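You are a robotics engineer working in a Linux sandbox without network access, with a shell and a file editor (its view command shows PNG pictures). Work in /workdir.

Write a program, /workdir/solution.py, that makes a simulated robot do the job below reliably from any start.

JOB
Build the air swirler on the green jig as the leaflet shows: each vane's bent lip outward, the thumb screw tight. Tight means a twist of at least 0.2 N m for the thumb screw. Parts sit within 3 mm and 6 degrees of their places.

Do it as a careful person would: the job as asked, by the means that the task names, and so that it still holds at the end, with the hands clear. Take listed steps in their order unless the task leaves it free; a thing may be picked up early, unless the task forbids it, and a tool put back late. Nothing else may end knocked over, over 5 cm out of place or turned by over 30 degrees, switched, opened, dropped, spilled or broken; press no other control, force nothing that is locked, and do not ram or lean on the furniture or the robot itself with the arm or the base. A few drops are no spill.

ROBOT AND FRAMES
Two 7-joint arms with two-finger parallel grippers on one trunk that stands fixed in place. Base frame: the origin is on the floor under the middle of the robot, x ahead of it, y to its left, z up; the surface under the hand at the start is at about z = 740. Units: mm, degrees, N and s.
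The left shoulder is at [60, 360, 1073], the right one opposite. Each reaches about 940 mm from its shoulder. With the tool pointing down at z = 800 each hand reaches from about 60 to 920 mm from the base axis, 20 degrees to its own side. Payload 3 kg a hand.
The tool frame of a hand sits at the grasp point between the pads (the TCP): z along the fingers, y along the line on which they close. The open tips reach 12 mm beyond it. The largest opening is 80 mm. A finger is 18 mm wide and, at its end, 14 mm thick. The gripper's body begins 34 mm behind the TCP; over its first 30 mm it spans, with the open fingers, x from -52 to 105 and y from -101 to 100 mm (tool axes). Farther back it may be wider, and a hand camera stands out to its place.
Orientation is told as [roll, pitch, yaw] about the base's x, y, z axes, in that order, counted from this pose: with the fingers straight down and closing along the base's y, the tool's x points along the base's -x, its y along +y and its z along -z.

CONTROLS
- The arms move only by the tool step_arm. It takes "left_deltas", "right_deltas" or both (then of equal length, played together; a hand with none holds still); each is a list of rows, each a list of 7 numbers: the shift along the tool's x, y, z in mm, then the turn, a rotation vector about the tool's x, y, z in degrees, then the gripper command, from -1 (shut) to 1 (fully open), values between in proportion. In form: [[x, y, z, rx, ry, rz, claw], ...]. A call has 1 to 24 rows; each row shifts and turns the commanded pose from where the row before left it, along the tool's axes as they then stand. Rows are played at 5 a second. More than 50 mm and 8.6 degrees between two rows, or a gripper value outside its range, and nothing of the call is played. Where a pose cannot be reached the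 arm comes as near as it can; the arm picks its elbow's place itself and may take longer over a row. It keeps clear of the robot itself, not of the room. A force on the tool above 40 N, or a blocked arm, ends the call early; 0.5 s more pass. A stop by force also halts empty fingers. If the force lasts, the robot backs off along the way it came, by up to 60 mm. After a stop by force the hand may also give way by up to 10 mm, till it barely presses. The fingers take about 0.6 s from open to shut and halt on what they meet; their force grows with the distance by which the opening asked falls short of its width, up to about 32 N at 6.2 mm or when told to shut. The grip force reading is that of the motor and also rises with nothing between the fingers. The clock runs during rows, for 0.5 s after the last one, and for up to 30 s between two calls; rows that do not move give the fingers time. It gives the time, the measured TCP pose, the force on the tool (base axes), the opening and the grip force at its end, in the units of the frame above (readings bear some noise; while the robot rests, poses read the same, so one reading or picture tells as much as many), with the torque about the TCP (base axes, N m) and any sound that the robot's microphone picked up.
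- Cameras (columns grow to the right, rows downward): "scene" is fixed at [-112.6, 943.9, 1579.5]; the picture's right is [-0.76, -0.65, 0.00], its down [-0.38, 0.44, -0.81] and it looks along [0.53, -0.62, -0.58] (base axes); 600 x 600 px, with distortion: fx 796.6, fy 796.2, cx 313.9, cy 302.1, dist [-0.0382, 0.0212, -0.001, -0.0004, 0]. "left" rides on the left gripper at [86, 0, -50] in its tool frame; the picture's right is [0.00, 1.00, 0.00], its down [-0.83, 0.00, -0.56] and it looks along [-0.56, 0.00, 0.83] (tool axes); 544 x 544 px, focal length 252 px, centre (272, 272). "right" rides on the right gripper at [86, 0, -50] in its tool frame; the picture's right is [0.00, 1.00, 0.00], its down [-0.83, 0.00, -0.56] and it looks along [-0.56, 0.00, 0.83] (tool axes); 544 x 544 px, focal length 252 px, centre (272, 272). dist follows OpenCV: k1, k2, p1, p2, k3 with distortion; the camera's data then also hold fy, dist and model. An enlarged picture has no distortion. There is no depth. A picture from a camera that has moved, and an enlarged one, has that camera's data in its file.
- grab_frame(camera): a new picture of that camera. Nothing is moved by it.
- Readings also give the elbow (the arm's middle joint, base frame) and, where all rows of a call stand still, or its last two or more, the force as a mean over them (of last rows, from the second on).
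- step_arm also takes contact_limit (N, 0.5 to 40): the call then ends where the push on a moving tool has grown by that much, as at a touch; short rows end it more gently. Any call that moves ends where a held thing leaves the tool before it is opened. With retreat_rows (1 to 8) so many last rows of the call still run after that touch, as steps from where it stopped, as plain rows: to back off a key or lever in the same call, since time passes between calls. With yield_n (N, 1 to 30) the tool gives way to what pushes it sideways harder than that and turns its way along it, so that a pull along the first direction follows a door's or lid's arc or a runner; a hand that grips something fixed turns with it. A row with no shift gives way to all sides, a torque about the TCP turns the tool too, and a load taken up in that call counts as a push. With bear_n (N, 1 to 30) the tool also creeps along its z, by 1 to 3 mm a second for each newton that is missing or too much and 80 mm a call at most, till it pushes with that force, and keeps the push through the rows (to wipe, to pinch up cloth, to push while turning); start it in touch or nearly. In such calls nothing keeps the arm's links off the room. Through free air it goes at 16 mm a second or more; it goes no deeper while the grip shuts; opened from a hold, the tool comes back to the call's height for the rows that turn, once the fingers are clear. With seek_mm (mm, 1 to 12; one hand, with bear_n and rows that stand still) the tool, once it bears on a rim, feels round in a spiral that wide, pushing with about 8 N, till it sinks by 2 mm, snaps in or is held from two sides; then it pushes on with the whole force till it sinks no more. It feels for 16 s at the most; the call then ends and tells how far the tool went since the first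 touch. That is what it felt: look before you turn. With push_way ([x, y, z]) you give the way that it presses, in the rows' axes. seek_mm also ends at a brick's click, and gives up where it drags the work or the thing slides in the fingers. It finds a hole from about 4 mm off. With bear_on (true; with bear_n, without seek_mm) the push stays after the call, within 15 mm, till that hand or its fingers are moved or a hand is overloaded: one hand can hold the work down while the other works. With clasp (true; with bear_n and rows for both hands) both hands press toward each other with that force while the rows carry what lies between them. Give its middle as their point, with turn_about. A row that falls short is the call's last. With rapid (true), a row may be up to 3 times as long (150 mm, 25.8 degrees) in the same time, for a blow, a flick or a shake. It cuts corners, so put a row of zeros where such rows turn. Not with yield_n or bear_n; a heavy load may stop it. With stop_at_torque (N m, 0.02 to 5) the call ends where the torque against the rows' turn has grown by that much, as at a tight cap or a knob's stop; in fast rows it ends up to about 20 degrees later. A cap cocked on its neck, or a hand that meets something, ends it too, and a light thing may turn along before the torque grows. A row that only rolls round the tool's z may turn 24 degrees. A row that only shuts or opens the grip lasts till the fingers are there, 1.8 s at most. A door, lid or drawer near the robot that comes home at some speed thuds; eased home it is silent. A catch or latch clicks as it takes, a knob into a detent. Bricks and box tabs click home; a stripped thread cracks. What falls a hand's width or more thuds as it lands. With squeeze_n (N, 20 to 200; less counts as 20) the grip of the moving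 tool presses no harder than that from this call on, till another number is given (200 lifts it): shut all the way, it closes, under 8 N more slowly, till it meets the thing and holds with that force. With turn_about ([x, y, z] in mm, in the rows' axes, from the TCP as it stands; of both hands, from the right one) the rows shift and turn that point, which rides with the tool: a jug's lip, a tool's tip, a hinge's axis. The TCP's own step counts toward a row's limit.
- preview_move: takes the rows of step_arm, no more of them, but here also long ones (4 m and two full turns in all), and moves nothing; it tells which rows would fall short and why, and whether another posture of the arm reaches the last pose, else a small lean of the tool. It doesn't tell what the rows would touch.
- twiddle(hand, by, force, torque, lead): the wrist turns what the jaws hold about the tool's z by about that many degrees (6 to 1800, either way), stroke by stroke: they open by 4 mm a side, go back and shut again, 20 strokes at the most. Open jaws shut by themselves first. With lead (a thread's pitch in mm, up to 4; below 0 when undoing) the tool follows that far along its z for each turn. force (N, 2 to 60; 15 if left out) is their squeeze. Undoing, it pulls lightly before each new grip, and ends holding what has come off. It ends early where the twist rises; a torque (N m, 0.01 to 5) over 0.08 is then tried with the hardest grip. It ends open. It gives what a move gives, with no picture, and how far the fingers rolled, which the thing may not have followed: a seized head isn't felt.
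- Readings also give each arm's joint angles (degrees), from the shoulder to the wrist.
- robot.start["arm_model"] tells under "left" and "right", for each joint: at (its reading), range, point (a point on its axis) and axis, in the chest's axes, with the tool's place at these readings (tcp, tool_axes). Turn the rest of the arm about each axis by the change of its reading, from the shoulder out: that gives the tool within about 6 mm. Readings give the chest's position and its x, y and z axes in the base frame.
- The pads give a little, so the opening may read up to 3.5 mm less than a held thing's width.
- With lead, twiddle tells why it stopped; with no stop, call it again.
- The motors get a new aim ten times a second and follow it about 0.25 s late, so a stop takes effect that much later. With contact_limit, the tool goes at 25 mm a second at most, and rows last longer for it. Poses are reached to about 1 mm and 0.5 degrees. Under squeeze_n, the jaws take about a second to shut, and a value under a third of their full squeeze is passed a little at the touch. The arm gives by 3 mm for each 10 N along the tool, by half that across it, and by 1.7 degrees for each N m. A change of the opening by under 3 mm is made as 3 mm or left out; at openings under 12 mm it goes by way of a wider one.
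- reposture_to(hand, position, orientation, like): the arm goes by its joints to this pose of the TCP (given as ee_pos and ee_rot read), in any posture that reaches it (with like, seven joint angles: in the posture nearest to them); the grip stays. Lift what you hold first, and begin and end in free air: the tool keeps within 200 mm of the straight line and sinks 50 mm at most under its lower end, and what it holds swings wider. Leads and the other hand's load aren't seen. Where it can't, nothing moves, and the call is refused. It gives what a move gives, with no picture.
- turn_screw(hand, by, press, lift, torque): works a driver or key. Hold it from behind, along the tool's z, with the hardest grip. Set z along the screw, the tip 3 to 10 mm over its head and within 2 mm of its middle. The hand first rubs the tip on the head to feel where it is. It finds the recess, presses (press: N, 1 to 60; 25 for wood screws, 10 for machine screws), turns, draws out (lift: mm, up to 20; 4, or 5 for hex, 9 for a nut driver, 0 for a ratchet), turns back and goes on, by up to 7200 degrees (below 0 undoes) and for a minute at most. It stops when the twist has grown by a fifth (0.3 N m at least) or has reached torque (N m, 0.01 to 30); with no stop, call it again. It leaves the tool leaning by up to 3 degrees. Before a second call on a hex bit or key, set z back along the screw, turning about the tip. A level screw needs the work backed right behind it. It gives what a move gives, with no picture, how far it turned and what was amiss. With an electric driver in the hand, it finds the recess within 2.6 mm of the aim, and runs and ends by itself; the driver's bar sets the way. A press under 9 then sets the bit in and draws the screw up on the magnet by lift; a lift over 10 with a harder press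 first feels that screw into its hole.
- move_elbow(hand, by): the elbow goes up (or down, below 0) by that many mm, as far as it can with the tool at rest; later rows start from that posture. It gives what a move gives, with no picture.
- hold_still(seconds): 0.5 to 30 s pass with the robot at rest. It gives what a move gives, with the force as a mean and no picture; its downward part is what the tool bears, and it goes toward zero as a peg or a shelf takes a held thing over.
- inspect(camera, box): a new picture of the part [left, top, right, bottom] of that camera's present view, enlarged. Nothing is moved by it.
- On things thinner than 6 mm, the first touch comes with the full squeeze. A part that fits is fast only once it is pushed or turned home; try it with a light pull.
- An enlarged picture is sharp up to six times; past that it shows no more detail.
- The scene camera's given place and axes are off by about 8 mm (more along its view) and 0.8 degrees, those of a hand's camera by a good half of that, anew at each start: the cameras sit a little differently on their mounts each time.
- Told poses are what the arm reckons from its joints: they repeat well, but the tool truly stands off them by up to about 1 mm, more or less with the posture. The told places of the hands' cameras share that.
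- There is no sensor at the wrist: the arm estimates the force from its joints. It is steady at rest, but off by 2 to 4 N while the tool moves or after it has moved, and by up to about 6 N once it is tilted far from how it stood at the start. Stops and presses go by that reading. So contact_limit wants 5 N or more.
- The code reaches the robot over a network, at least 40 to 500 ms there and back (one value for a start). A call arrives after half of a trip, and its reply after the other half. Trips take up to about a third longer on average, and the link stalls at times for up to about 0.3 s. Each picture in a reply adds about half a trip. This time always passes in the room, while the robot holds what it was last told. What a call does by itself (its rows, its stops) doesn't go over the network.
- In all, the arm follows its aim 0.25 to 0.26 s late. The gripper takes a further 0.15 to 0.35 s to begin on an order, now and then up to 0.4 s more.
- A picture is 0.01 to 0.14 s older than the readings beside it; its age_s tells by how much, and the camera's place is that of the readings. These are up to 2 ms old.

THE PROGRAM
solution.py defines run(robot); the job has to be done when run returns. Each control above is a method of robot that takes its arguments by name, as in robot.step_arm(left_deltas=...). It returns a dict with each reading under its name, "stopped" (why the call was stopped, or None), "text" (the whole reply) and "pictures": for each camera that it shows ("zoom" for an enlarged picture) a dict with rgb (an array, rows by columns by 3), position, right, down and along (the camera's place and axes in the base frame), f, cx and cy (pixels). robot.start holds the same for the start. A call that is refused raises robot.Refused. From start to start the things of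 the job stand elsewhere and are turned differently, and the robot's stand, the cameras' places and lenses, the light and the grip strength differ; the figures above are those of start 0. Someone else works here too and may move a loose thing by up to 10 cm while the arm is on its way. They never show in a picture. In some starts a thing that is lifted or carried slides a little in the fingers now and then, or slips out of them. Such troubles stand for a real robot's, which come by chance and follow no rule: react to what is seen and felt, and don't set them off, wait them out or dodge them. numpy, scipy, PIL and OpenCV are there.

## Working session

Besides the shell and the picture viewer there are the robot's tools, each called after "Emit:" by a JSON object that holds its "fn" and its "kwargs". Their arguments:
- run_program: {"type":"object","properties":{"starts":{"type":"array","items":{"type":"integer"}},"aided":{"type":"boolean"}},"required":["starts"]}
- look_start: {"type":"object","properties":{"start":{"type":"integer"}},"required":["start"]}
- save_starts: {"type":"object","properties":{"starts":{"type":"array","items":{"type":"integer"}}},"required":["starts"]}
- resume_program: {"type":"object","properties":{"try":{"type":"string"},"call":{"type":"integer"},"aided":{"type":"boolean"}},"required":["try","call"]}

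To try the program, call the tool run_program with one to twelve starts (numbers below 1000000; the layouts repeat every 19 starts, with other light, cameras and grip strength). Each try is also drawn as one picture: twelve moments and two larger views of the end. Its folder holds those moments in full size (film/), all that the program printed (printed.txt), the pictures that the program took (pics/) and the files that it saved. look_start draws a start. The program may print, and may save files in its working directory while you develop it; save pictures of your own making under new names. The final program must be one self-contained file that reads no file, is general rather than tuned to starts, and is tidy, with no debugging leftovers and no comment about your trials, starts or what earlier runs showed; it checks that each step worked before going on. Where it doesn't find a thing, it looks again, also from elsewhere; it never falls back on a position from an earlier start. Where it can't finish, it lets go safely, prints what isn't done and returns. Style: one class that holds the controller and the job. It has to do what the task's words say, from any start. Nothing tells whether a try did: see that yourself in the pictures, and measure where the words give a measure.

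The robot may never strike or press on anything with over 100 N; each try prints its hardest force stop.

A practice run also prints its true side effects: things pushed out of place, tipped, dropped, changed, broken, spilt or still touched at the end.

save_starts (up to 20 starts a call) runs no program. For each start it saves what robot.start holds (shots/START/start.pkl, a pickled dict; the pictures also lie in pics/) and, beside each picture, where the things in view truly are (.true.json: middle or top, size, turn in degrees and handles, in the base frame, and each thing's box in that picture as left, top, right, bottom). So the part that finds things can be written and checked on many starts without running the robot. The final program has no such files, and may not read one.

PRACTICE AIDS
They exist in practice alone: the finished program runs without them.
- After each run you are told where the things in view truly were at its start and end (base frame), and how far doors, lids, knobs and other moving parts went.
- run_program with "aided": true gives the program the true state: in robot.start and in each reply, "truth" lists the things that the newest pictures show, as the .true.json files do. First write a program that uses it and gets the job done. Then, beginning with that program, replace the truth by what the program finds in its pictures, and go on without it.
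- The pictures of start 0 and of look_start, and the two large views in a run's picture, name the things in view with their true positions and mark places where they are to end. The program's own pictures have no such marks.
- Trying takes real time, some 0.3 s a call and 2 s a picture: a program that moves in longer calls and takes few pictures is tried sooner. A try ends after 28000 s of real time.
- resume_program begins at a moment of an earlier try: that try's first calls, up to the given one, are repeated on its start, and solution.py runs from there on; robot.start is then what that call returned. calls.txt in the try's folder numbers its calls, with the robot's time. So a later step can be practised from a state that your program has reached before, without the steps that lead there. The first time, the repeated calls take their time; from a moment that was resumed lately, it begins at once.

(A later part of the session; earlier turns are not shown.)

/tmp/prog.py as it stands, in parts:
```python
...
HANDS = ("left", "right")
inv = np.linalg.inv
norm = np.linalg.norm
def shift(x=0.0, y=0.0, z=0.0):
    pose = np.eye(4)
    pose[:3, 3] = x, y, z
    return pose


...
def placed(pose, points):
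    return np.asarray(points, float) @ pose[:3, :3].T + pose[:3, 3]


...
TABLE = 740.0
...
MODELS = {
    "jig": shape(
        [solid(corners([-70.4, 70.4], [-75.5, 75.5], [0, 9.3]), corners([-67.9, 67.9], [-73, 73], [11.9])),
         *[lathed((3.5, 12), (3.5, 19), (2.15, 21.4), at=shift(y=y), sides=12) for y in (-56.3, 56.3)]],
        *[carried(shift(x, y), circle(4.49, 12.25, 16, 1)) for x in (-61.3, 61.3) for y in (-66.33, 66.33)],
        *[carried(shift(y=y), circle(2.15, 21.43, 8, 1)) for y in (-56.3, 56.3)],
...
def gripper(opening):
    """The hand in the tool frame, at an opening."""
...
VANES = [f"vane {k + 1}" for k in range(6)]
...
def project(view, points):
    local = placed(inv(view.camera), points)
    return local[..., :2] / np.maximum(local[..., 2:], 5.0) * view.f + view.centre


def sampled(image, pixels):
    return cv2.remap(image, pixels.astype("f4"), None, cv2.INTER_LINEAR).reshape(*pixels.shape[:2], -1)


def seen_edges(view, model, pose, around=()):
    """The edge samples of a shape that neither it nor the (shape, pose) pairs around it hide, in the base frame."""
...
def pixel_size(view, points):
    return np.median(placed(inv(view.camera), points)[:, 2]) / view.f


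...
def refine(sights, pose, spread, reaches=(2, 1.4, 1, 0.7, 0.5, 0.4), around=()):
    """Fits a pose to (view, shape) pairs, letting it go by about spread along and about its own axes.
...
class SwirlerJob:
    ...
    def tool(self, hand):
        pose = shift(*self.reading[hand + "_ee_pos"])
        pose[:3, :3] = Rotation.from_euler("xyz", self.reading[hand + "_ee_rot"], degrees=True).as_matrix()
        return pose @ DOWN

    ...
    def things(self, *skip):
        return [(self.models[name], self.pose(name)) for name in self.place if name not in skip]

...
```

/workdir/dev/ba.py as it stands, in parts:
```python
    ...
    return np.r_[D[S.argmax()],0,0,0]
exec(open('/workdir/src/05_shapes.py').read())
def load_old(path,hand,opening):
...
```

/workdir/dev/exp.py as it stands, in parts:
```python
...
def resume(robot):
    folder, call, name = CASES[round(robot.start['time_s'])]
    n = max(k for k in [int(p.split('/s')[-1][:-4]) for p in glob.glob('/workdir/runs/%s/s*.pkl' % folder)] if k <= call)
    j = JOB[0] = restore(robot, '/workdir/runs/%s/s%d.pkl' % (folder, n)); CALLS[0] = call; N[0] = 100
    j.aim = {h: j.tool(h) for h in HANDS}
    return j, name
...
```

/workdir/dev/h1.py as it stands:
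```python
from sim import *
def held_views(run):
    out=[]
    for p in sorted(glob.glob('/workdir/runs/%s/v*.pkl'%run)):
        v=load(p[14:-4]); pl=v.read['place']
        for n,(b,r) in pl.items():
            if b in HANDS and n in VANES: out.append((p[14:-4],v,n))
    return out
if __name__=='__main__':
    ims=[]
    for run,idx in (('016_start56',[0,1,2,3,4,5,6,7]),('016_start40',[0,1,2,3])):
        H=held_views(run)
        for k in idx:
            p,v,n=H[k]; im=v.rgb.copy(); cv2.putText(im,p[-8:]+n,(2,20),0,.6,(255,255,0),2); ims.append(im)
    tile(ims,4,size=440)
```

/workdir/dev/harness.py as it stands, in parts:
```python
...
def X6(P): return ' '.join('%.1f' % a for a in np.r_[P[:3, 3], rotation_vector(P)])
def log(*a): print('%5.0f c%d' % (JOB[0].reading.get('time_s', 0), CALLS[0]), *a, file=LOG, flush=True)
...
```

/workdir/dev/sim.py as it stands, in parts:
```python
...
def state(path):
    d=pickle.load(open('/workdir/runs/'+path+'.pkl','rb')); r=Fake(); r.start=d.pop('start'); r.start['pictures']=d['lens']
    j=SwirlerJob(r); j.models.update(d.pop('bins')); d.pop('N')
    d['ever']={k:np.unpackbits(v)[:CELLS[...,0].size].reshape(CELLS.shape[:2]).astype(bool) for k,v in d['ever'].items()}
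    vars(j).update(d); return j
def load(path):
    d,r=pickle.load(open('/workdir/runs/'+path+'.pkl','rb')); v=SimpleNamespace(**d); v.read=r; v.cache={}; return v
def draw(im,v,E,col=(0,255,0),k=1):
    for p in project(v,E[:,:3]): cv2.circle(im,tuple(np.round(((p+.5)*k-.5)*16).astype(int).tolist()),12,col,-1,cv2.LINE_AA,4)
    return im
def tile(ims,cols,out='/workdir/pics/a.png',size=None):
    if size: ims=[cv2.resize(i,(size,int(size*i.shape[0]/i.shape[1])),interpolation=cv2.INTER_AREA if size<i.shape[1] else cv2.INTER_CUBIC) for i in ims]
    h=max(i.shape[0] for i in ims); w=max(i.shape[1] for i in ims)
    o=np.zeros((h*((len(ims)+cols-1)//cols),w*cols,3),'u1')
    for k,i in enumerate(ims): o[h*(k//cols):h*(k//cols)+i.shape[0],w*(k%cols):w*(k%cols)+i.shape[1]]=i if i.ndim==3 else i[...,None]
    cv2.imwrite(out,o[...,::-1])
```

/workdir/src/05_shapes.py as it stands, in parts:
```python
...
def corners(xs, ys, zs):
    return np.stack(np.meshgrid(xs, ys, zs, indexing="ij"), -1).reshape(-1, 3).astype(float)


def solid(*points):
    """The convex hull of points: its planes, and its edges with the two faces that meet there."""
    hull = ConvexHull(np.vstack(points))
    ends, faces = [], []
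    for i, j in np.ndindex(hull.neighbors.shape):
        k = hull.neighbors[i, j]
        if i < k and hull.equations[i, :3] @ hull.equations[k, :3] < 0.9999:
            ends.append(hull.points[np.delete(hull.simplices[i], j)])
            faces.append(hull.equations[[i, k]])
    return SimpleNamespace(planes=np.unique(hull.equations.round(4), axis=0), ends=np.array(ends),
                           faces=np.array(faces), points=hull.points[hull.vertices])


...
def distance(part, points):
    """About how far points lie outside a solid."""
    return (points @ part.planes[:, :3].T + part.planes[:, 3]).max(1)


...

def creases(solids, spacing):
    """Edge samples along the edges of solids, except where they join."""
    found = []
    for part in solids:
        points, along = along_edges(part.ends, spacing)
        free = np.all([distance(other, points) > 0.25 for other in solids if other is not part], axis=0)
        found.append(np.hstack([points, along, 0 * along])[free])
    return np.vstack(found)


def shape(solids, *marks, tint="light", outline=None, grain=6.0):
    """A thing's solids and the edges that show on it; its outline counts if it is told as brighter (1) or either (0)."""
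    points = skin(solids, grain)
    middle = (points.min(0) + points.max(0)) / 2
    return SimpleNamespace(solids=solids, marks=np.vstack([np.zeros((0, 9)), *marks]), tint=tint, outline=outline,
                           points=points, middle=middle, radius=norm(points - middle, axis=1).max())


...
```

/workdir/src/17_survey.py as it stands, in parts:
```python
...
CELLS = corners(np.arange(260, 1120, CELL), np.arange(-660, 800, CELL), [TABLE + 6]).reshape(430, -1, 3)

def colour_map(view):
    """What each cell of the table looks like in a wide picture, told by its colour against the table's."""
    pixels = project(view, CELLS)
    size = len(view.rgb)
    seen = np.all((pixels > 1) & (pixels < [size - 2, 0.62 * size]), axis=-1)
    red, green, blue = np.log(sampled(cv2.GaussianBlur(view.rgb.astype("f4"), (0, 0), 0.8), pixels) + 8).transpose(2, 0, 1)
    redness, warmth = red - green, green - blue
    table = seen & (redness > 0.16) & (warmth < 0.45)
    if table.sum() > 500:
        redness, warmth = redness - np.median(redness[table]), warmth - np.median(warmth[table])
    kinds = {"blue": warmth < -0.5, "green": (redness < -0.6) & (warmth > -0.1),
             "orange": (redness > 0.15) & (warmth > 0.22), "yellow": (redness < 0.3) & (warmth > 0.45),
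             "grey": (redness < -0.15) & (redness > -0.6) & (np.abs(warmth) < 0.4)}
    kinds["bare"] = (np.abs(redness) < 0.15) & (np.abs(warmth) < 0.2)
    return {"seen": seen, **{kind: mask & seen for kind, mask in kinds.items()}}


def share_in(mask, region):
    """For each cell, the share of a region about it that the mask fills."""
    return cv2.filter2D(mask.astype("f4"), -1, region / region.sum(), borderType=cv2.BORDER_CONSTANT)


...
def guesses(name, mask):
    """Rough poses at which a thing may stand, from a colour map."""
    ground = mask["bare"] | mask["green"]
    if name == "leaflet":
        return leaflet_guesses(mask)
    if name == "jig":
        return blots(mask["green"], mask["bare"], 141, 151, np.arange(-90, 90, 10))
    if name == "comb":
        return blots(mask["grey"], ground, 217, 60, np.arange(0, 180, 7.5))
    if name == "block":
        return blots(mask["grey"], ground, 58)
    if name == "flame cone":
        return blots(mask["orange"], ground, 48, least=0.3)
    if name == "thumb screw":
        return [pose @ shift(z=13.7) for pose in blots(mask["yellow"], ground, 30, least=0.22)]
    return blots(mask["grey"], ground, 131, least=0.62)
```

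View /workdir/pics/a.png

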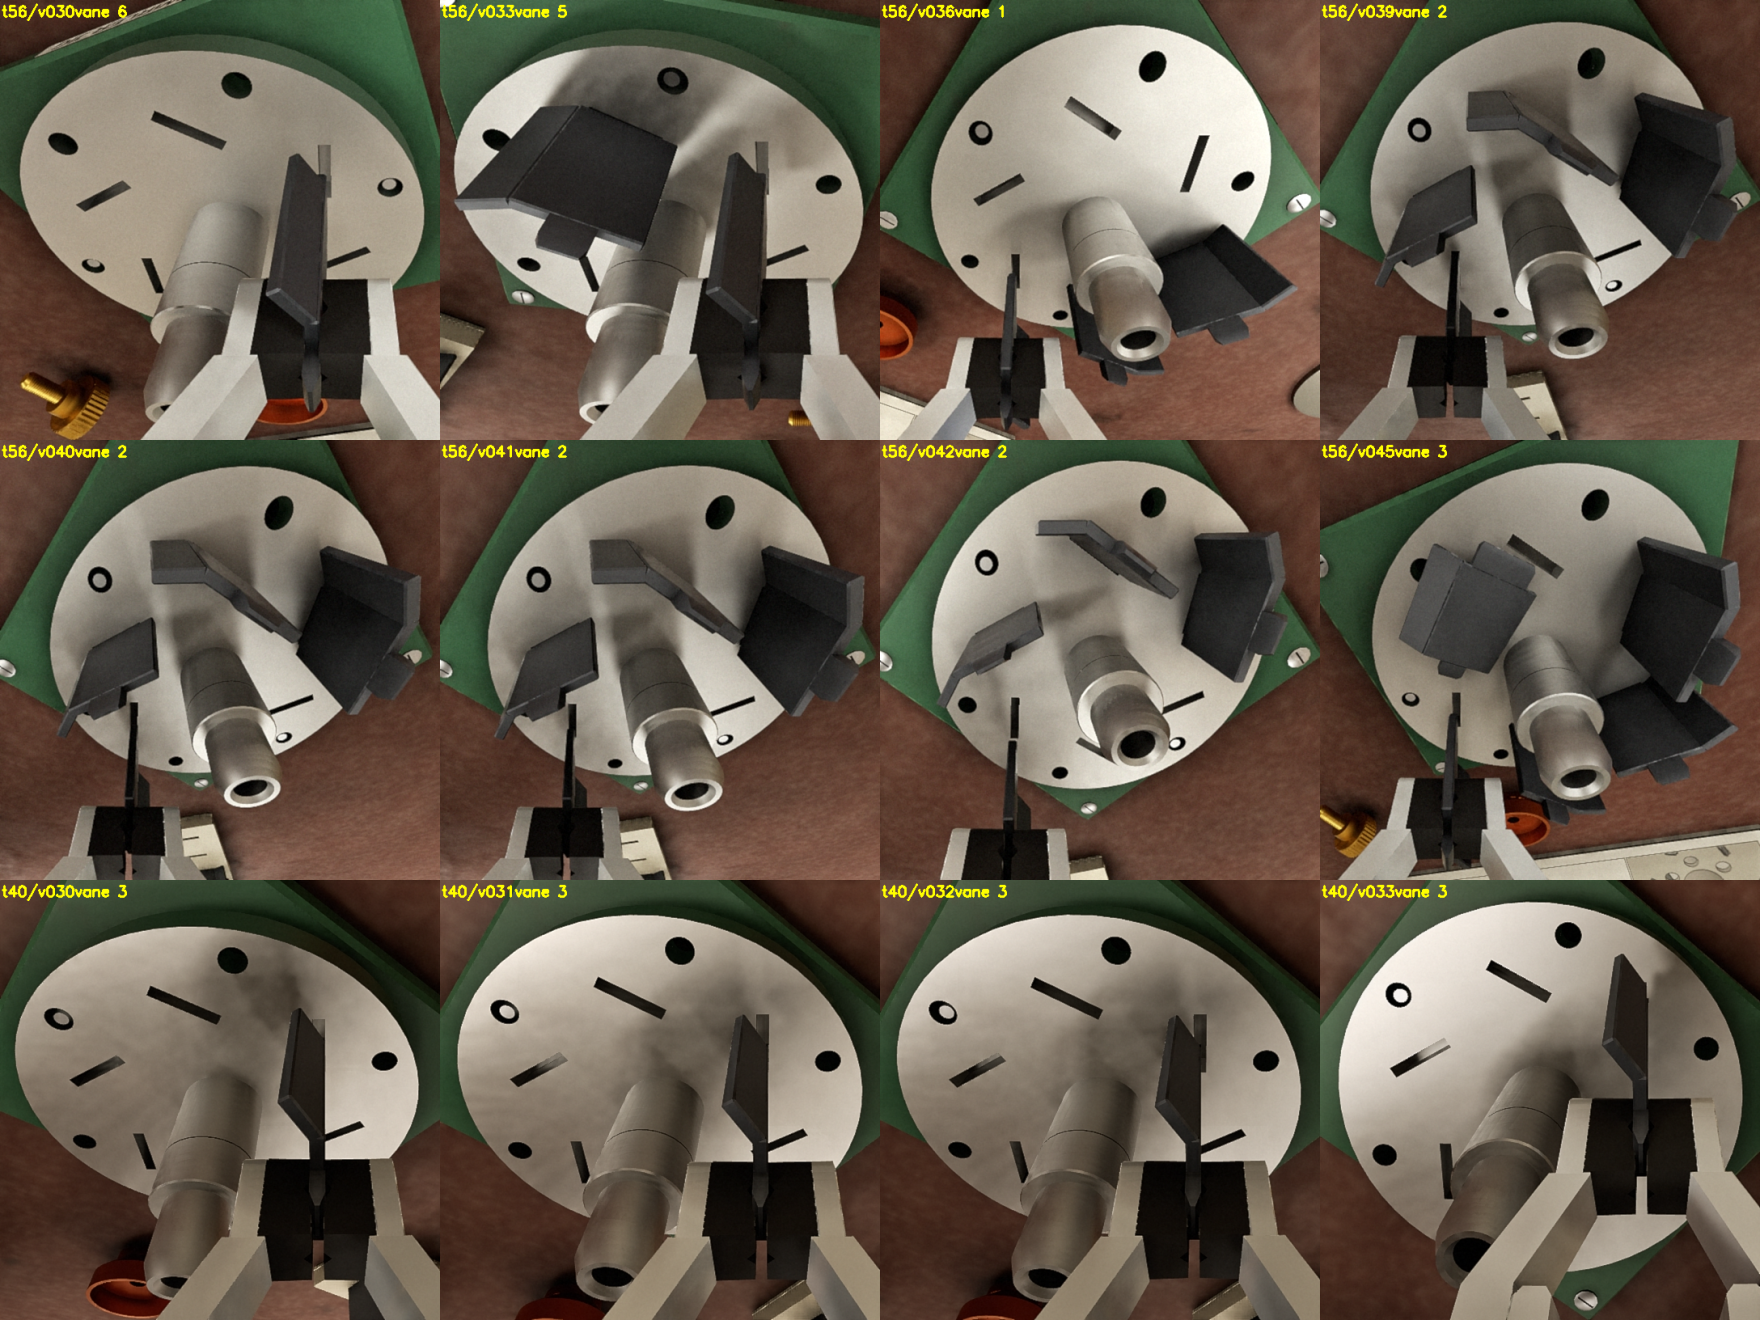

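```bash
cd /workdir/dev; cat > h2.py <<'EOF'
from h1 import *
import os
M=MODELS['vane']
for run in sorted(os.listdir('/workdir/runs')):
    if not run.startswith('016'): continue
    last=None
    for p,v,n in held_views(run):
        pl=v.read['place']
        k=int(p[-3:]); 
        prev=load(p[:-3]+'%03d'%(k-1)).read['place']
        if prev[n][0] in HANDS: continue
        pose=v.tool@pl[n][1]
        def P(x): 
            if x is None: return np.eye(4)
            if x in HANDS: return v.tool
            return P(pl[x][0])@pl[x][1]
        around=[(gripper(round(v.opening)),v.tool)]
        qs=[]
        for dz in (0,3,6,9,12,15,18):
            ps,q=refine([(v,M)],shift(z=-dz)@pose,[.7,.4,1.5,1,.7,1],around=around)
            qs.append((q,X6(inv(pose)@ps)))
        b=int(np.argmax([q for q,_ in qs]))
        side='lip' if (inv(v.tool)@pose)[0,0]>0 else 'inn'
        if b or qs[0][0]<.6: print(p[4:],side,' '.join('%.2f'%q for q,_ in qs),qs[b][1])
        else: print('.',end='')
EOF
python3 h2.py
```

```text
............start40/v030 lip 0.63 0.71 0.68 0.78 0.81 0.81 0.68 [  0.5  -0.1 -13.5  -0.4   0.3  -0.3]
..start41/v038 inn 0.47 0.53 0.60 0.70 0.73 0.78 0.60 [ -0.2   0.1 -13.1   0.4  -0.1  -1.5]
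............start47/v042 inn 0.80 0.67 0.77 0.82 0.78 0.79 0.76 [-0.2  0.  -8.  -0.3 -0.3  1.2]
start48/v038 inn 0.73 0.69 0.57 0.71 0.72 0.72 0.73 [  0.2  -0.2 -16.2  -1.   -0.    1.3]
..........start50/v042 inn 0.76 0.74 0.72 0.76 0.79 0.79 0.68 [  0.1  -0.1 -14.6   0.4  -0.3  -1.3]
......start56/v039 inn 0.42 0.52 0.58 0.68 0.81 0.81 0.70 [ -0.8  -0.2 -11.7  -0.4  -0.2  -0.5]
..
```

```bash
cd /workdir; python3 - <<'EOF'
import re
p='src/05_shapes.py'; s=open(p).read()
s=s.replace('''                           faces=np.array(faces), points=hull.points[hull.vertices])''','''                           faces=np.array(faces), points=hull.points[hull.vertices],
                           triangles=hull.points[hull.simplices], normals=hull.equations[:, :3])''')
s=s.replace('''def creases(solids''','''def facets(solids, count):
    """Points spread evenly over the free surface of solids, and the normals there, as long as the area each stands for."""
    triangles = np.vstack([part.triangles for part in solids])
    normals = np.vstack([part.normals for part in solids])
    areas = np.cumsum(norm(np.cross(triangles[:, 1] - triangles[:, 0], triangles[:, 2] - triangles[:, 0]), axis=1)) / 2
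    shares = (np.arange(count) + 0.5) / count * areas[-1]
    index = np.searchsorted(areas, shares)
    before = np.r_[0, areas][index]
    far, side = np.sqrt((shares - before) / (areas[index] - before)), np.arange(count) * 0.618034 % 1
    points = np.einsum("nk,nkd->nd", np.column_stack([1 - far, far * side, far * (1 - side)]), triangles[index])
    free = np.all([distance(part, points + 0.2 * normals[index]) > 0 for part in solids], axis=0)
    return points[free], normals[index][free] * areas[-1] / count


def creases(solids''')
open(p,'w').write(s)
p='src/17_survey.py'; s=open(p).read()
a=s.index('def colour_map'); b=s.index('def share_in')
s=s[:a]+'''def colours(rgb, seen=True):
    """Masks of the kinds of colour in an image, told against the table's."""
    red, green, blue = np.log(rgb + 8).transpose(2, 0, 1)
    redness, warmth = red - green, green - blue
    table = seen & (redness > 0.16) & (warmth < 0.45)
    if table.sum() > 500:
        redness, warmth = redness - np.median(redness[table]), warmth - np.median(warmth[table])
    kinds = {"blue": warmth < -0.5, "green": (redness < -0.6) & (warmth > -0.1),
             "orange": (redness > 0.15) & (warmth > 0.22), "yellow": (redness < 0.3) & (warmth > 0.45),
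             "grey": (redness < -0.15) & (redness > -0.6) & (np.abs(warmth) < 0.4),
             "bare": (np.abs(redness) < 0.15) & (np.abs(warmth) < 0.2)}
    return {kind: mask & seen for kind, mask in kinds.items()}


def colour_map(view):
    """The kinds of colour that the cells of the table have in a wide picture."""
    pixels = project(view, CELLS)
    size = len(view.rgb)
    seen = np.all((pixels > 1) & (pixels < [size - 2, 0.62 * size]), axis=-1)
    return colours(sampled(cv2.GaussianBlur(view.rgb.astype("f4"), (0, 0), 0.8), pixels), seen)


'''+s[b:]
open(p,'w').write(s)
EOF
cat > src/18_locate.py <<'EOF'


# ------------------------------------------------------------------------------------------------ things in any pose

COLOURS = {"flame cone": "orange", "thumb screw": "yellow"}


def covered(view, solids, margin=0):
    """The mask of the pixels that (solid, pose) pairs cover."""
    mask = np.zeros(view.rgb.shape[:2], "u1")
    for part, pose in solids:
        points = placed(pose, part.points)
        if placed(inv(view.camera), points)[:, 2].max() > 20:
            pixels = np.clip(project(view, points), -4000, 4000)
            cv2.fillConvexPoly(mask, cv2.convexHull(np.round(16 * pixels).astype("i4")), 1, shift=4)
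    return cv2.dilate(mask, np.ones((2 * margin + 1,) * 2, "u1")) > 0


def evidence(view, name, things, margin=2):
    """For each pixel: 1 if it has a thing's colour, -1 if not, and 0 where the known things leave that open."""
    rgb = cv2.GaussianBlur(view.rgb.astype("f4"), (0, 0), 1.0)
    like = colours(rgb)[COLOURS.get(name, "grey")]
    tall, flat = [(part, view.tool) for part in gripper(round(view.opening)).solids], []
    for model, pose in things:
        for part in model.solids:
            high = np.ptp(placed(pose, part.points)[:, 2]) > 13 or model is MODELS["vane"]
            (tall if high else flat).append((part, pose))
    hidden, ground = covered(view, tall, margin), covered(view, flat, 3) & like
    if name not in VANES:
        hidden |= ground
    elif (ground & ~hidden).sum() > 200:
        brightness = rgb.mean(-1)
        like &= ~ground | (brightness < 0.68 * np.percentile(brightness[ground & ~hidden], 80))
    return np.where(hidden, 0, np.where(like, 1, -1)).astype("f4")


def cover(view, image, skin_points, normals, poses):
    """For each pose, the image summed over the area that a surface then shows to the camera."""
    local = inv(view.camera) @ poses
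    points = skin_points @ local[:, :3, :3].transpose(0, 2, 1) + local[:, None, :3, 3]
    areas = np.maximum(0, -np.sum(normals @ local[:, :3, :3].transpose(0, 2, 1) * points, -1)) / norm(points, axis=-1)
    pixels = points[..., :2] / np.maximum(points[..., 2:], 5.0) * view.f + view.centre
    return np.sum(areas * sampled(image, pixels)[..., 0], axis=1)


def poses_from(rotations, origins):
    poses = np.tile(np.eye(4), (len(origins), 1, 1))
    poses[:, :3, :3], poses[:, :3, 3] = rotations.as_matrix(), origins
    return poses


def silhouette_poses(views, images, model, centre, radius):
    """Poses near a point in which a shape best fills the evidence of several views, the best first."""
    def blurred(size):
        return [cv2.GaussianBlur(image, (0, 0), size / pixel_size(view, [centre])) for view, image in zip(views, images)]

    across = np.arange(-radius, radius + 1, 6.0)
    grid = corners(centre[0] + across, centre[1] + across, TABLE + np.arange(3, 100, 6.0))
    votes = sum(sampled(image, project(view, grid).reshape(len(across), -1, 2)).ravel()
                for view, image in zip(views, blurred(model.radius / 4)))
    spots = []
    for _ in range(3):
        spots.append(grid[votes.argmax()])
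        votes[norm(grid - spots[-1], axis=1) < 1.2 * model.radius] = -math.inf
    random, (points, normals) = np.random.default_rng(0), facets(model.solids, 320)
    turns = (Rotation.create_group("O") * Rotation.from_euler("z", 0)).as_quat()
    turns = np.vstack([turns, (Rotation.from_euler("z", 45, degrees=True) * Rotation.from_quat(turns)).as_quat()])
    poses = poses_from(Rotation.from_quat(np.tile(turns, (3, 1))), np.repeat(spots, len(turns), axis=0))
    for keep, size, rounds in ((144, 0.16, 5), (40, 0.1, 12), (16, 0.05, 14), (12, 0.025, 10)):
        soft, poses, step = blurred(max(0.04, size / 2) * model.radius), poses[:keep], size * model.radius
        for _ in range(rounds):
            moves = random.normal(size=(len(poses) * 10, 6)) * (np.arange(len(poses) * 10) % 10 / 9)[:, None]
            tries = np.repeat(poses, 10, axis=0) @ poses_from(Rotation.from_rotvec(1.6 * size * moves[:, 3:]),
                                                              step * moves[:, :3])
            scores = sum(cover(view, image, points - model.middle, normals, tries)
                         for view, image in zip(views, soft)).reshape(-1, 10)
            poses = tries[np.arange(len(poses)) * 10 + scores.argmax(1)][np.argsort(-scores.max(1))]
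    return poses @ shift(*-model.middle)
EOF
cat > dev/l1.py <<'EOF'
from sim import *
import os
def case(run,name):
    s=max(glob.glob('/workdir/runs/%s/s*.pkl'%run)); j=state(s[14:-4]); V=[load(p[14:-4]) for p in sorted(glob.glob('/workdir/runs/%s/v*.pkl'%run))][:4]
    return j,V
ims=[]
for run,name,c in (('017_start44','vane 3',(738,109)),('018_start47','vane 5',(744,-221)),('019_start52','vane 6',(553,-17)),('020_start56','vane 2',(651,120))):
    j,V=case(run,name); t=time.time(); things=j.things(name); M=j.models[name]
    E=[evidence(v,name,things) for v in V]
    P=silhouette_poses(V,E,M,np.array([*c,750.]),120); t1=time.time()-t
    R=[]
    for p in P:
        q,ql=refine([(v,M) for v in V],p,[4,4,4,8,8,8],(3,2.5,2,1.4,1,.7,.5,.4),things); R.append((ql,q,p))
    print(run,'%.1f %.1f'%(t1,time.time()-t),' '.join('%.2f'%r[0] for r in R))
    ql,q,p=max(R,key=lambda r:r[0]); print(X6(q),X6(inv(p)@q),placed(q,M.points)[:,2].min().round(1),placed(q,M.middle).round())
    for v,e in zip(V[:3:2],E[:3:2]):
        ims.append(draw(v.rgb.copy(),v,seen_edges(v,M,q,things))); ims.append(np.repeat((e[...,None]*100+128).astype('u1'),3,-1))
tile(ims,4,size=440)
EOF
cd dev; python3 l1.py
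```

```text
017_start44 1.4 2.9 0.36 0.36 0.38 0.41 0.23 0.25 0.51 0.50 0.51 0.47 0.42 0.26
[ 724.6  116.5  766.4  -15.3  124.  -122.7] [ 0.8 -5.4  0.1 -4.   2.6 -9. ] 759.9 [724.  98. 764.]
018_start47 1.3 3.0 0.39 0.39 0.41 0.26 0.26 0.28 0.26 0.28 0.29 0.39 0.36 0.36
[ 774.  -243.7  751.8  -91.4    0.8    5.8] [-0.6 -1.3  0.2  0.9  2.7 -0.1] 742.2 [ 777. -226.  748.]
019_start52 1.3 3.3 0.69 0.69 0.69 0.33 0.34 0.33 0.35 0.33 0.35 0.34 0.39 0.38
[528.8 -58.1 744.8 -66.3 -69.   56.3] [-0.1 -0.6  0.4  0.5  1.6 -0.7] 740.5 [512. -52. 742.]
020_start56 1.3 3.1 0.35 0.35 0.35 0.35 0.34 0.35 0.38 0.45 0.45 0.45 0.27 0.27
[ 661.7  115.6  765.5  -47.4   94.1 -110.4] [ 1.5 -5.1  0.2 -5.8  0.  -3.6] 761.4 [672. 100. 765.]
```

View /workdir/pics/a.png

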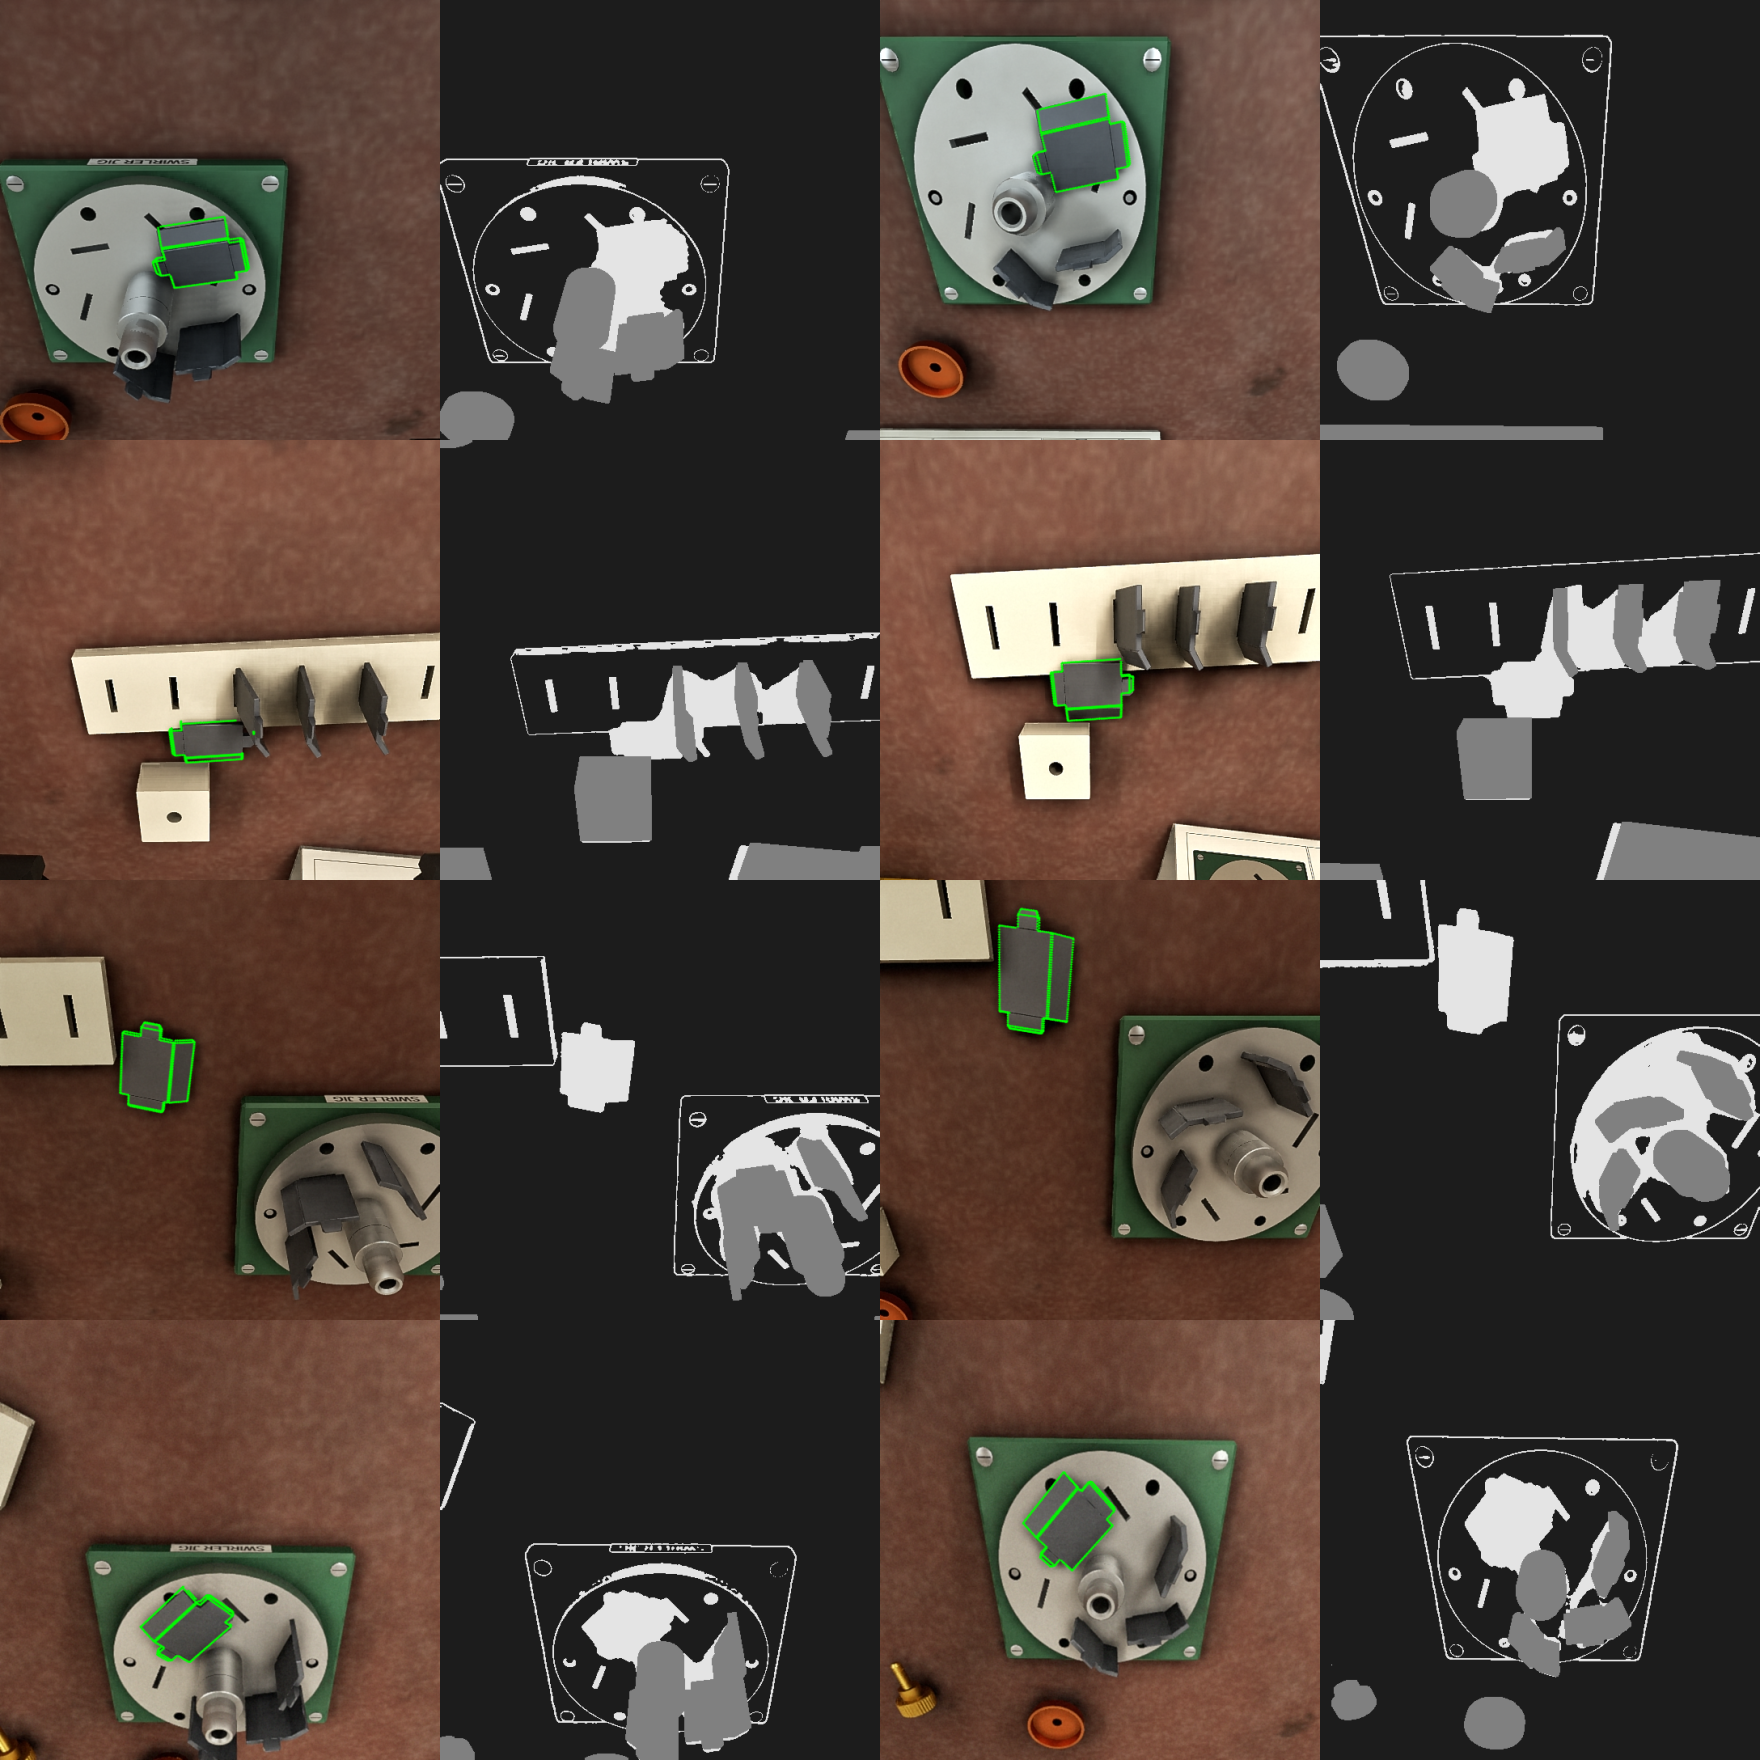

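```bash
cd /workdir; python3 - <<'EOF'
p='src/18_locate.py'; s=open(p).read()
a=s.index('def evidence'); b=s.index('def cover(')
s=s[:a]+'''def evidence(view, name, things, margin=2):
    """For each pixel: 1 if it has a thing's colour, -1 if not, and 0 where the known things leave that open."""
    rgb = cv2.GaussianBlur(view.rgb.astype("f4"), (0, 0), 1.0)
    like, brightness = colours(rgb)[COLOURS.get(name, "grey")], rgb.mean(-1)
    tall, flat = [(part, view.tool) for part in gripper(round(view.opening)).solids], []
    for model, pose in things:
        for part in model.solids:
            high = np.ptp(placed(pose, part.points)[:, 2]) > 13 or model is MODELS["vane"]
            if model is not MODELS["jig"]:
                (tall if high else flat).append((part, pose))
    hidden = covered(view, tall, margin)
    image = np.where(like, 1, -1).astype("f4")
    for ground in flat:
        ground = covered(view, [ground], 3) & like & ~hidden
        if name in VANES and ground.sum() > 200:
            level = np.percentile(brightness[ground], 80)
            image[ground] = np.clip((0.63 - brightness[ground] / level) * 7, -1, 1)
        else:
            image[ground] = 0
    return image * ~hidden


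'''+s[b:]
open(p,'w').write(s)
EOF
cat > dev/h2.py <<'EOF'
from h1 import *
import os
M=MODELS['vane']; F=facets(M.solids,6000); ims=[]
for run in sorted(os.listdir('/workdir/runs')):
    if not run.startswith('016'): continue
    for p,v,n in held_views(run):
        pl=v.read['place']; k=int(p[-3:]); 
        prev=load(p[:-3]+'%03d'%(k-1)).read['place']
        if prev[n][0] in HANDS: continue
        pose=v.tool@pl[n][1]
        def P(x): 
            if x is None: return np.eye(4)
            if x in HANDS: return v.tool
            return P(pl[x][0])@pl[x][1]
        things=[(v.read['models'].get(x) or MODELS['vane' if x in VANES else x],P(x)) for x in pl if x!=n]
        pose=pose@shift(y=X6(inv(pose)@refine([(v,M)],pose,[.1,.6,.1,.1,.1,.1],around=[(gripper(3),v.tool)])[0])[1])
        E=evidence(v,n,things,0); 
        ps=np.array([shift(z=-dz)@pose for dz in range(0,21,2)])
        neg=cover(v,np.minimum(E,0),*F,ps); 
        side='lip' if (inv(v.tool)@pose)[0,0]>0 else 'inn'
        if neg[0]<-6 or p[9:] in('47/v042','48/v038','50/v042'):
            print(p[4:],side,(-neg).round().astype(int)); 
            im=np.repeat((E[...,None]*100+128).astype('u1'),3,-1)//2+v.rgb//2; ims.append(draw(im,v,seen_edges(v,M,pose,[(gripper(3),v.tool)])))
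        else: print('%.0f '%-neg[0],end='')
tile(ims[:12],4,size=440)
EOF
cd dev; python3 h2.py
```

```text
start38/v033 lip [  7  14  21  29  37  46  54  67  81  96 108]
start38/v036 inn [ 11  15  23  31  39  47  55  63  73  88 103]
3 start38/v042 lip [  6  13  24  35  45  55  65  76  89 102 115]
start38/v045 inn [10 21 31 31 33 39 46 51 56 62 65]
start38/v048 inn [ 14  20  28  37  46  56  65  72  82  93 107]
2 start39/v033 lip [25 24 27 26 23 24 22 18 19 25 33]
start39/v036 inn [ 6 11 19 24 27 28 28 28 28 27 28]
1 6 5 start40/v030 lip [42 44 39 32 24 15  6  2  5  9 14]
start41/v032 inn [24 35 45 53 64 68 70 74 76 77 78]
1 start41/v038 inn [70 54 39 26 21 13  8  8 17 27 38]
3 3 2 start44/v032 inn [11 21 30 39 45 51 55 59 63 65 67]
5 4 3 start45/v038 inn [10 19 27 34 42 49 57 64 72 80 93]
start45/v041 inn [ 6 14 22 29 37 43 50 57 65 71 78]
start45/v044 inn [ 9 13 15 15 22 35 50 62 74 85 94]
5 5 start47/v042 inn [27 21 25 26 27 32 38 45 52 59 66]
start48/v038 inn [10 10 14 20 27 33 42 56 69 80 90]
4 start48/v044 inn [10 10 13 20 30 40 52 63 71 81 91]
start48/v047 inn [ 8 12 15 22 28 35 40 45 51 57 61]
3 3 2 start50/v030 inn [17 20 23 26 30 32 34 39 46 56 64]
start50/v033 inn [ 15  14  17  29  44  58  72  85  96 108 120]
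5 4 start50/v042 inn [ 12  15  22  30  39  47  56  64  79  93 108]
3 start52/v033 inn [ 7 11 18 24 29 33 39 44 47 53 65]
start52/v036 inn [ 8 12 16 20 23 28 32 36 42 47 51]
5 5 start56/v036 inn [ 8 16 23 28 32 37 42 45 49 51 54]
start56/v039 inn [40 24 19 15 10  6  5  8 12 14 19]
6 start56/v048 inn [ 9 16 25 34 41 49 58 67 75 83 90]
```

```bash
cd /workdir/runs; for s in 38 39 41 45 48 50; do echo == $s; grep -E "^ +[0-9]+ c" 016_start$s/log.txt | grep -B1 "< seated False" | cut -c1-120; grep -E "^ +[0-9]+ c" 016_start$s/log.txt | sed -n '/> tighten/,$p' | grep -E "fit.*screw|twiddle" | cut -c1-250; done; grep -B2 "seated False" 016_start56/log.txt | cut -c1-130
```

```text
== 38
  220 c146   fit v43 vane 3 q0.79 d 0.6 0.2 2.2 0.1 -0.1 0.1 <637 59 765 h160 l0>
  220 c146 < seated False cpu 0.1
  437 c273   fit v61 thumb screw q0.85 d 0.7 -0.2 -0.4 0.0 0.5 -0.8 <649 20 848 h-3 l90>
  510 c277   call twiddle None | fingers rolled: 1070.0 strokes: 7
  517 c281   fit v62 thumb screw q0.64 d 5.9 0.7 -1.6 0.0 -0.3 -0.8 <650 18 843 h25 l90>
  591 c285   call twiddle None | fingers rolled: 1070.0 strokes: 7
  598 c289   fit v63 thumb screw q0.28 d 8.3 2.1 -6.3 -0.0 0.6 -0.8 <652 12 834 h13 l89>
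  643 c293   call twiddle the twist at the wrist rose to the torque asked for | fingers rolled: 200.0 strokes: 5
  646 c297   fit v64 thumb screw q0.80 d -3.8 -1.6 5.5 0.0 -0.8 0.3 <651 18 838 h34 l90>
== 39
  453 c280   fit v60 thumb screw q0.78 d 1.4 -0.5 0.6 0.0 -0.6 0.7 <650 122 848 h166 l89>
  527 c286   call twiddle None | fingers rolled: 1070.0 strokes: 7
  535 c290   fit v61 thumb screw q0.74 d 5.0 -0.6 0.9 0.0 -1.8 -0.0 <650 122 843 h135 l88>
  607 c294   call twiddle None | fingers rolled: 1060.0 strokes: 7
  614 c298   fit v62 thumb screw q0.78 d 5.4 -0.4 1.2 0.0 0.6 0.1 <650 124 837 h141 l88>
  650 c303   call twiddle the twist at the wrist rose to the torque asked for | fingers rolled: 164.0 strokes: 4
  653 c307   fit v63 thumb screw q0.85 d -2.7 1.5 -2.0 0.0 0.3 0.4 <650 121 840 h154 l88>
== 41
  437 c276   fit v63 thumb screw q0.94 d 1.1 -0.0 -0.8 0.0 0.3 -0.4 <750 20 848 h-8 l90>
  511 c283   call twiddle None | fingers rolled: 1060.0 strokes: 7
  518 c287   fit v64 thumb screw q0.74 d 6.0 0.5 -1.7 0.0 -1.1 0.8 <750 18 842 h143 l89>
  590 c292   call twiddle None | fingers rolled: 1060.0 strokes: 7
  597 c296   fit v65 thumb screw q0.87 d 4.5 0.4 -1.1 -0.0 -1.1 1.0 <751 17 838 h155 l88>
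  632 c302   call twiddle the twist at the wrist rose to the torque asked for | fingers rolled: 174.0 strokes: 4
  636 c306   fit v66 thumb screw q0.00 d 8.8 1.7 -7.6 -0.0 0.0 -0.0 <753 10 829 h155 l88>
== 45
  135 c84   fit v33 vane 1 q0.70 d 0.7 0.0 2.6 -0.3 0.1 0.1 <659 28 765 h-140 l0>
  135 c84 < seated False cpu 0.1
  423 c236   fit v58 thumb screw q0.81 d 1.9 -0.5 -1.3 0.0 -0.8 -0.1 <701 21 847 h-125 l89>
  492 c240   call twiddle None | fingers rolled: 1060.0 strokes: 7
  500 c244   fit v59 thumb screw q0.71 d 5.5 -0.6 -1.5 -0.0 -0.2 0.5 <701 23 842 h-93 l89>
  570 c248   call twiddle None | fingers rolled: 1060.0 strokes: 7
  578 c252   fit v60 thumb screw q0.78 d 4.5 0.5 -0.5 0.0 0.8 0.5 <700 23 837 h-39 l90>
  647 c256   call twiddle None | fingers rolled: 517.0 strokes: 8
  653 c260   fit v61 thumb screw q0.88 d -1.8 0.6 1.8 0.0 -0.8 -0.6 <700 22 839 h-98 l89>
  727 c264   call twiddle the twist at the wrist rose to the torque asked for | fingers rolled: 404.0 strokes: 8
  734 c268   fit v62 thumb screw q0.80 d 2.2 -1.0 -2.3 0.0 0.4 0.9 <701 24 837 h-52 l89>
== 48
  446 c276   fit v66 thumb screw q0.74 d 3.8 -1.4 2.0 0.0 -0.2 -0.6 <701 22 845 h49 l90>
  518 c280   call twiddle None | fingers rolled: 1050.0 strokes: 7
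  525 c284   fit v67 thumb screw q0.77 d 4.3 -0.5 0.4 0.0 -0.4 0.5 <702 23 841 h112 l89>
  597 c288   call twiddle None | fingers rolled: 1060.0 strokes: 7
  604 c292   fit v68 thumb screw q0.94 d 4.0 -0.5 -0.5 -0.0 0.5 0.1 <701 23 837 h131 l90>
  648 c296   call twiddle the twist at the wrist rose to the torque asked for | fingers rolled: 178.0 strokes: 5
  652 c300   fit v69 thumb screw q0.88 d 1.0 -0.7 0.5 0.0 0.3 1.2 <702 24 836 h-139 l90>
== 50
  529 c268   fit v55 thumb screw q0.79 d 2.4 -0.8 1.1 -0.0 -0.3 -0.5 <651 -26 847 h43 l90>
  603 c272   call twiddle None | fingers rolled: 1070.0 strokes: 7
  611 c276   fit v56 thumb screw q0.74 d 4.5 -0.1 0.0 -0.0 1.0 0.6 <650 -27 842 h-81 l89>
  686 c280   call twiddle None | fingers rolled: 1070.0 strokes: 7
  695 c284   fit v57 thumb screw q0.90 d 3.9 -0.9 1.2 -0.0 2.0 -0.4 <650 -27 838 h-68 l87>
  721 c288   call twiddle the twist at the wrist rose to the torque asked for | fingers rolled: 73.0 strokes: 2
  726 c292   fit v58 thumb screw q0.72 d -1.9 0.4 -1.5 0.0 -0.9 2.2 <650 -28 840 h-121 l88>
  130 c85   fit v31 back plate q1.00 d -0.5 -0.1 2.1 0.1 -0.2 -0.0 <701 120 754 h-30 l0>
  130 c85   fit v31 vane 6 q0.70 d 0.3 -0.2 2.4 0.1 0.4 -0.2 <688 159 766 h160 l1>
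  130 c85 < seated False cpu 0.1
--
  246 c157   fit v43 back plate q0.90 d 0.1 -0.1 1.4 -0.1 0.0 -0.1 <701 120 753 h-30 l0>
  246 c157   fit v43 vane 2 q0.34 d 0.1 -0.3 -0.7 -1.1 -0.3 -0.8 <660 129 763 h-141 l1>
  246 c157 < seated False cpu 0.1
```

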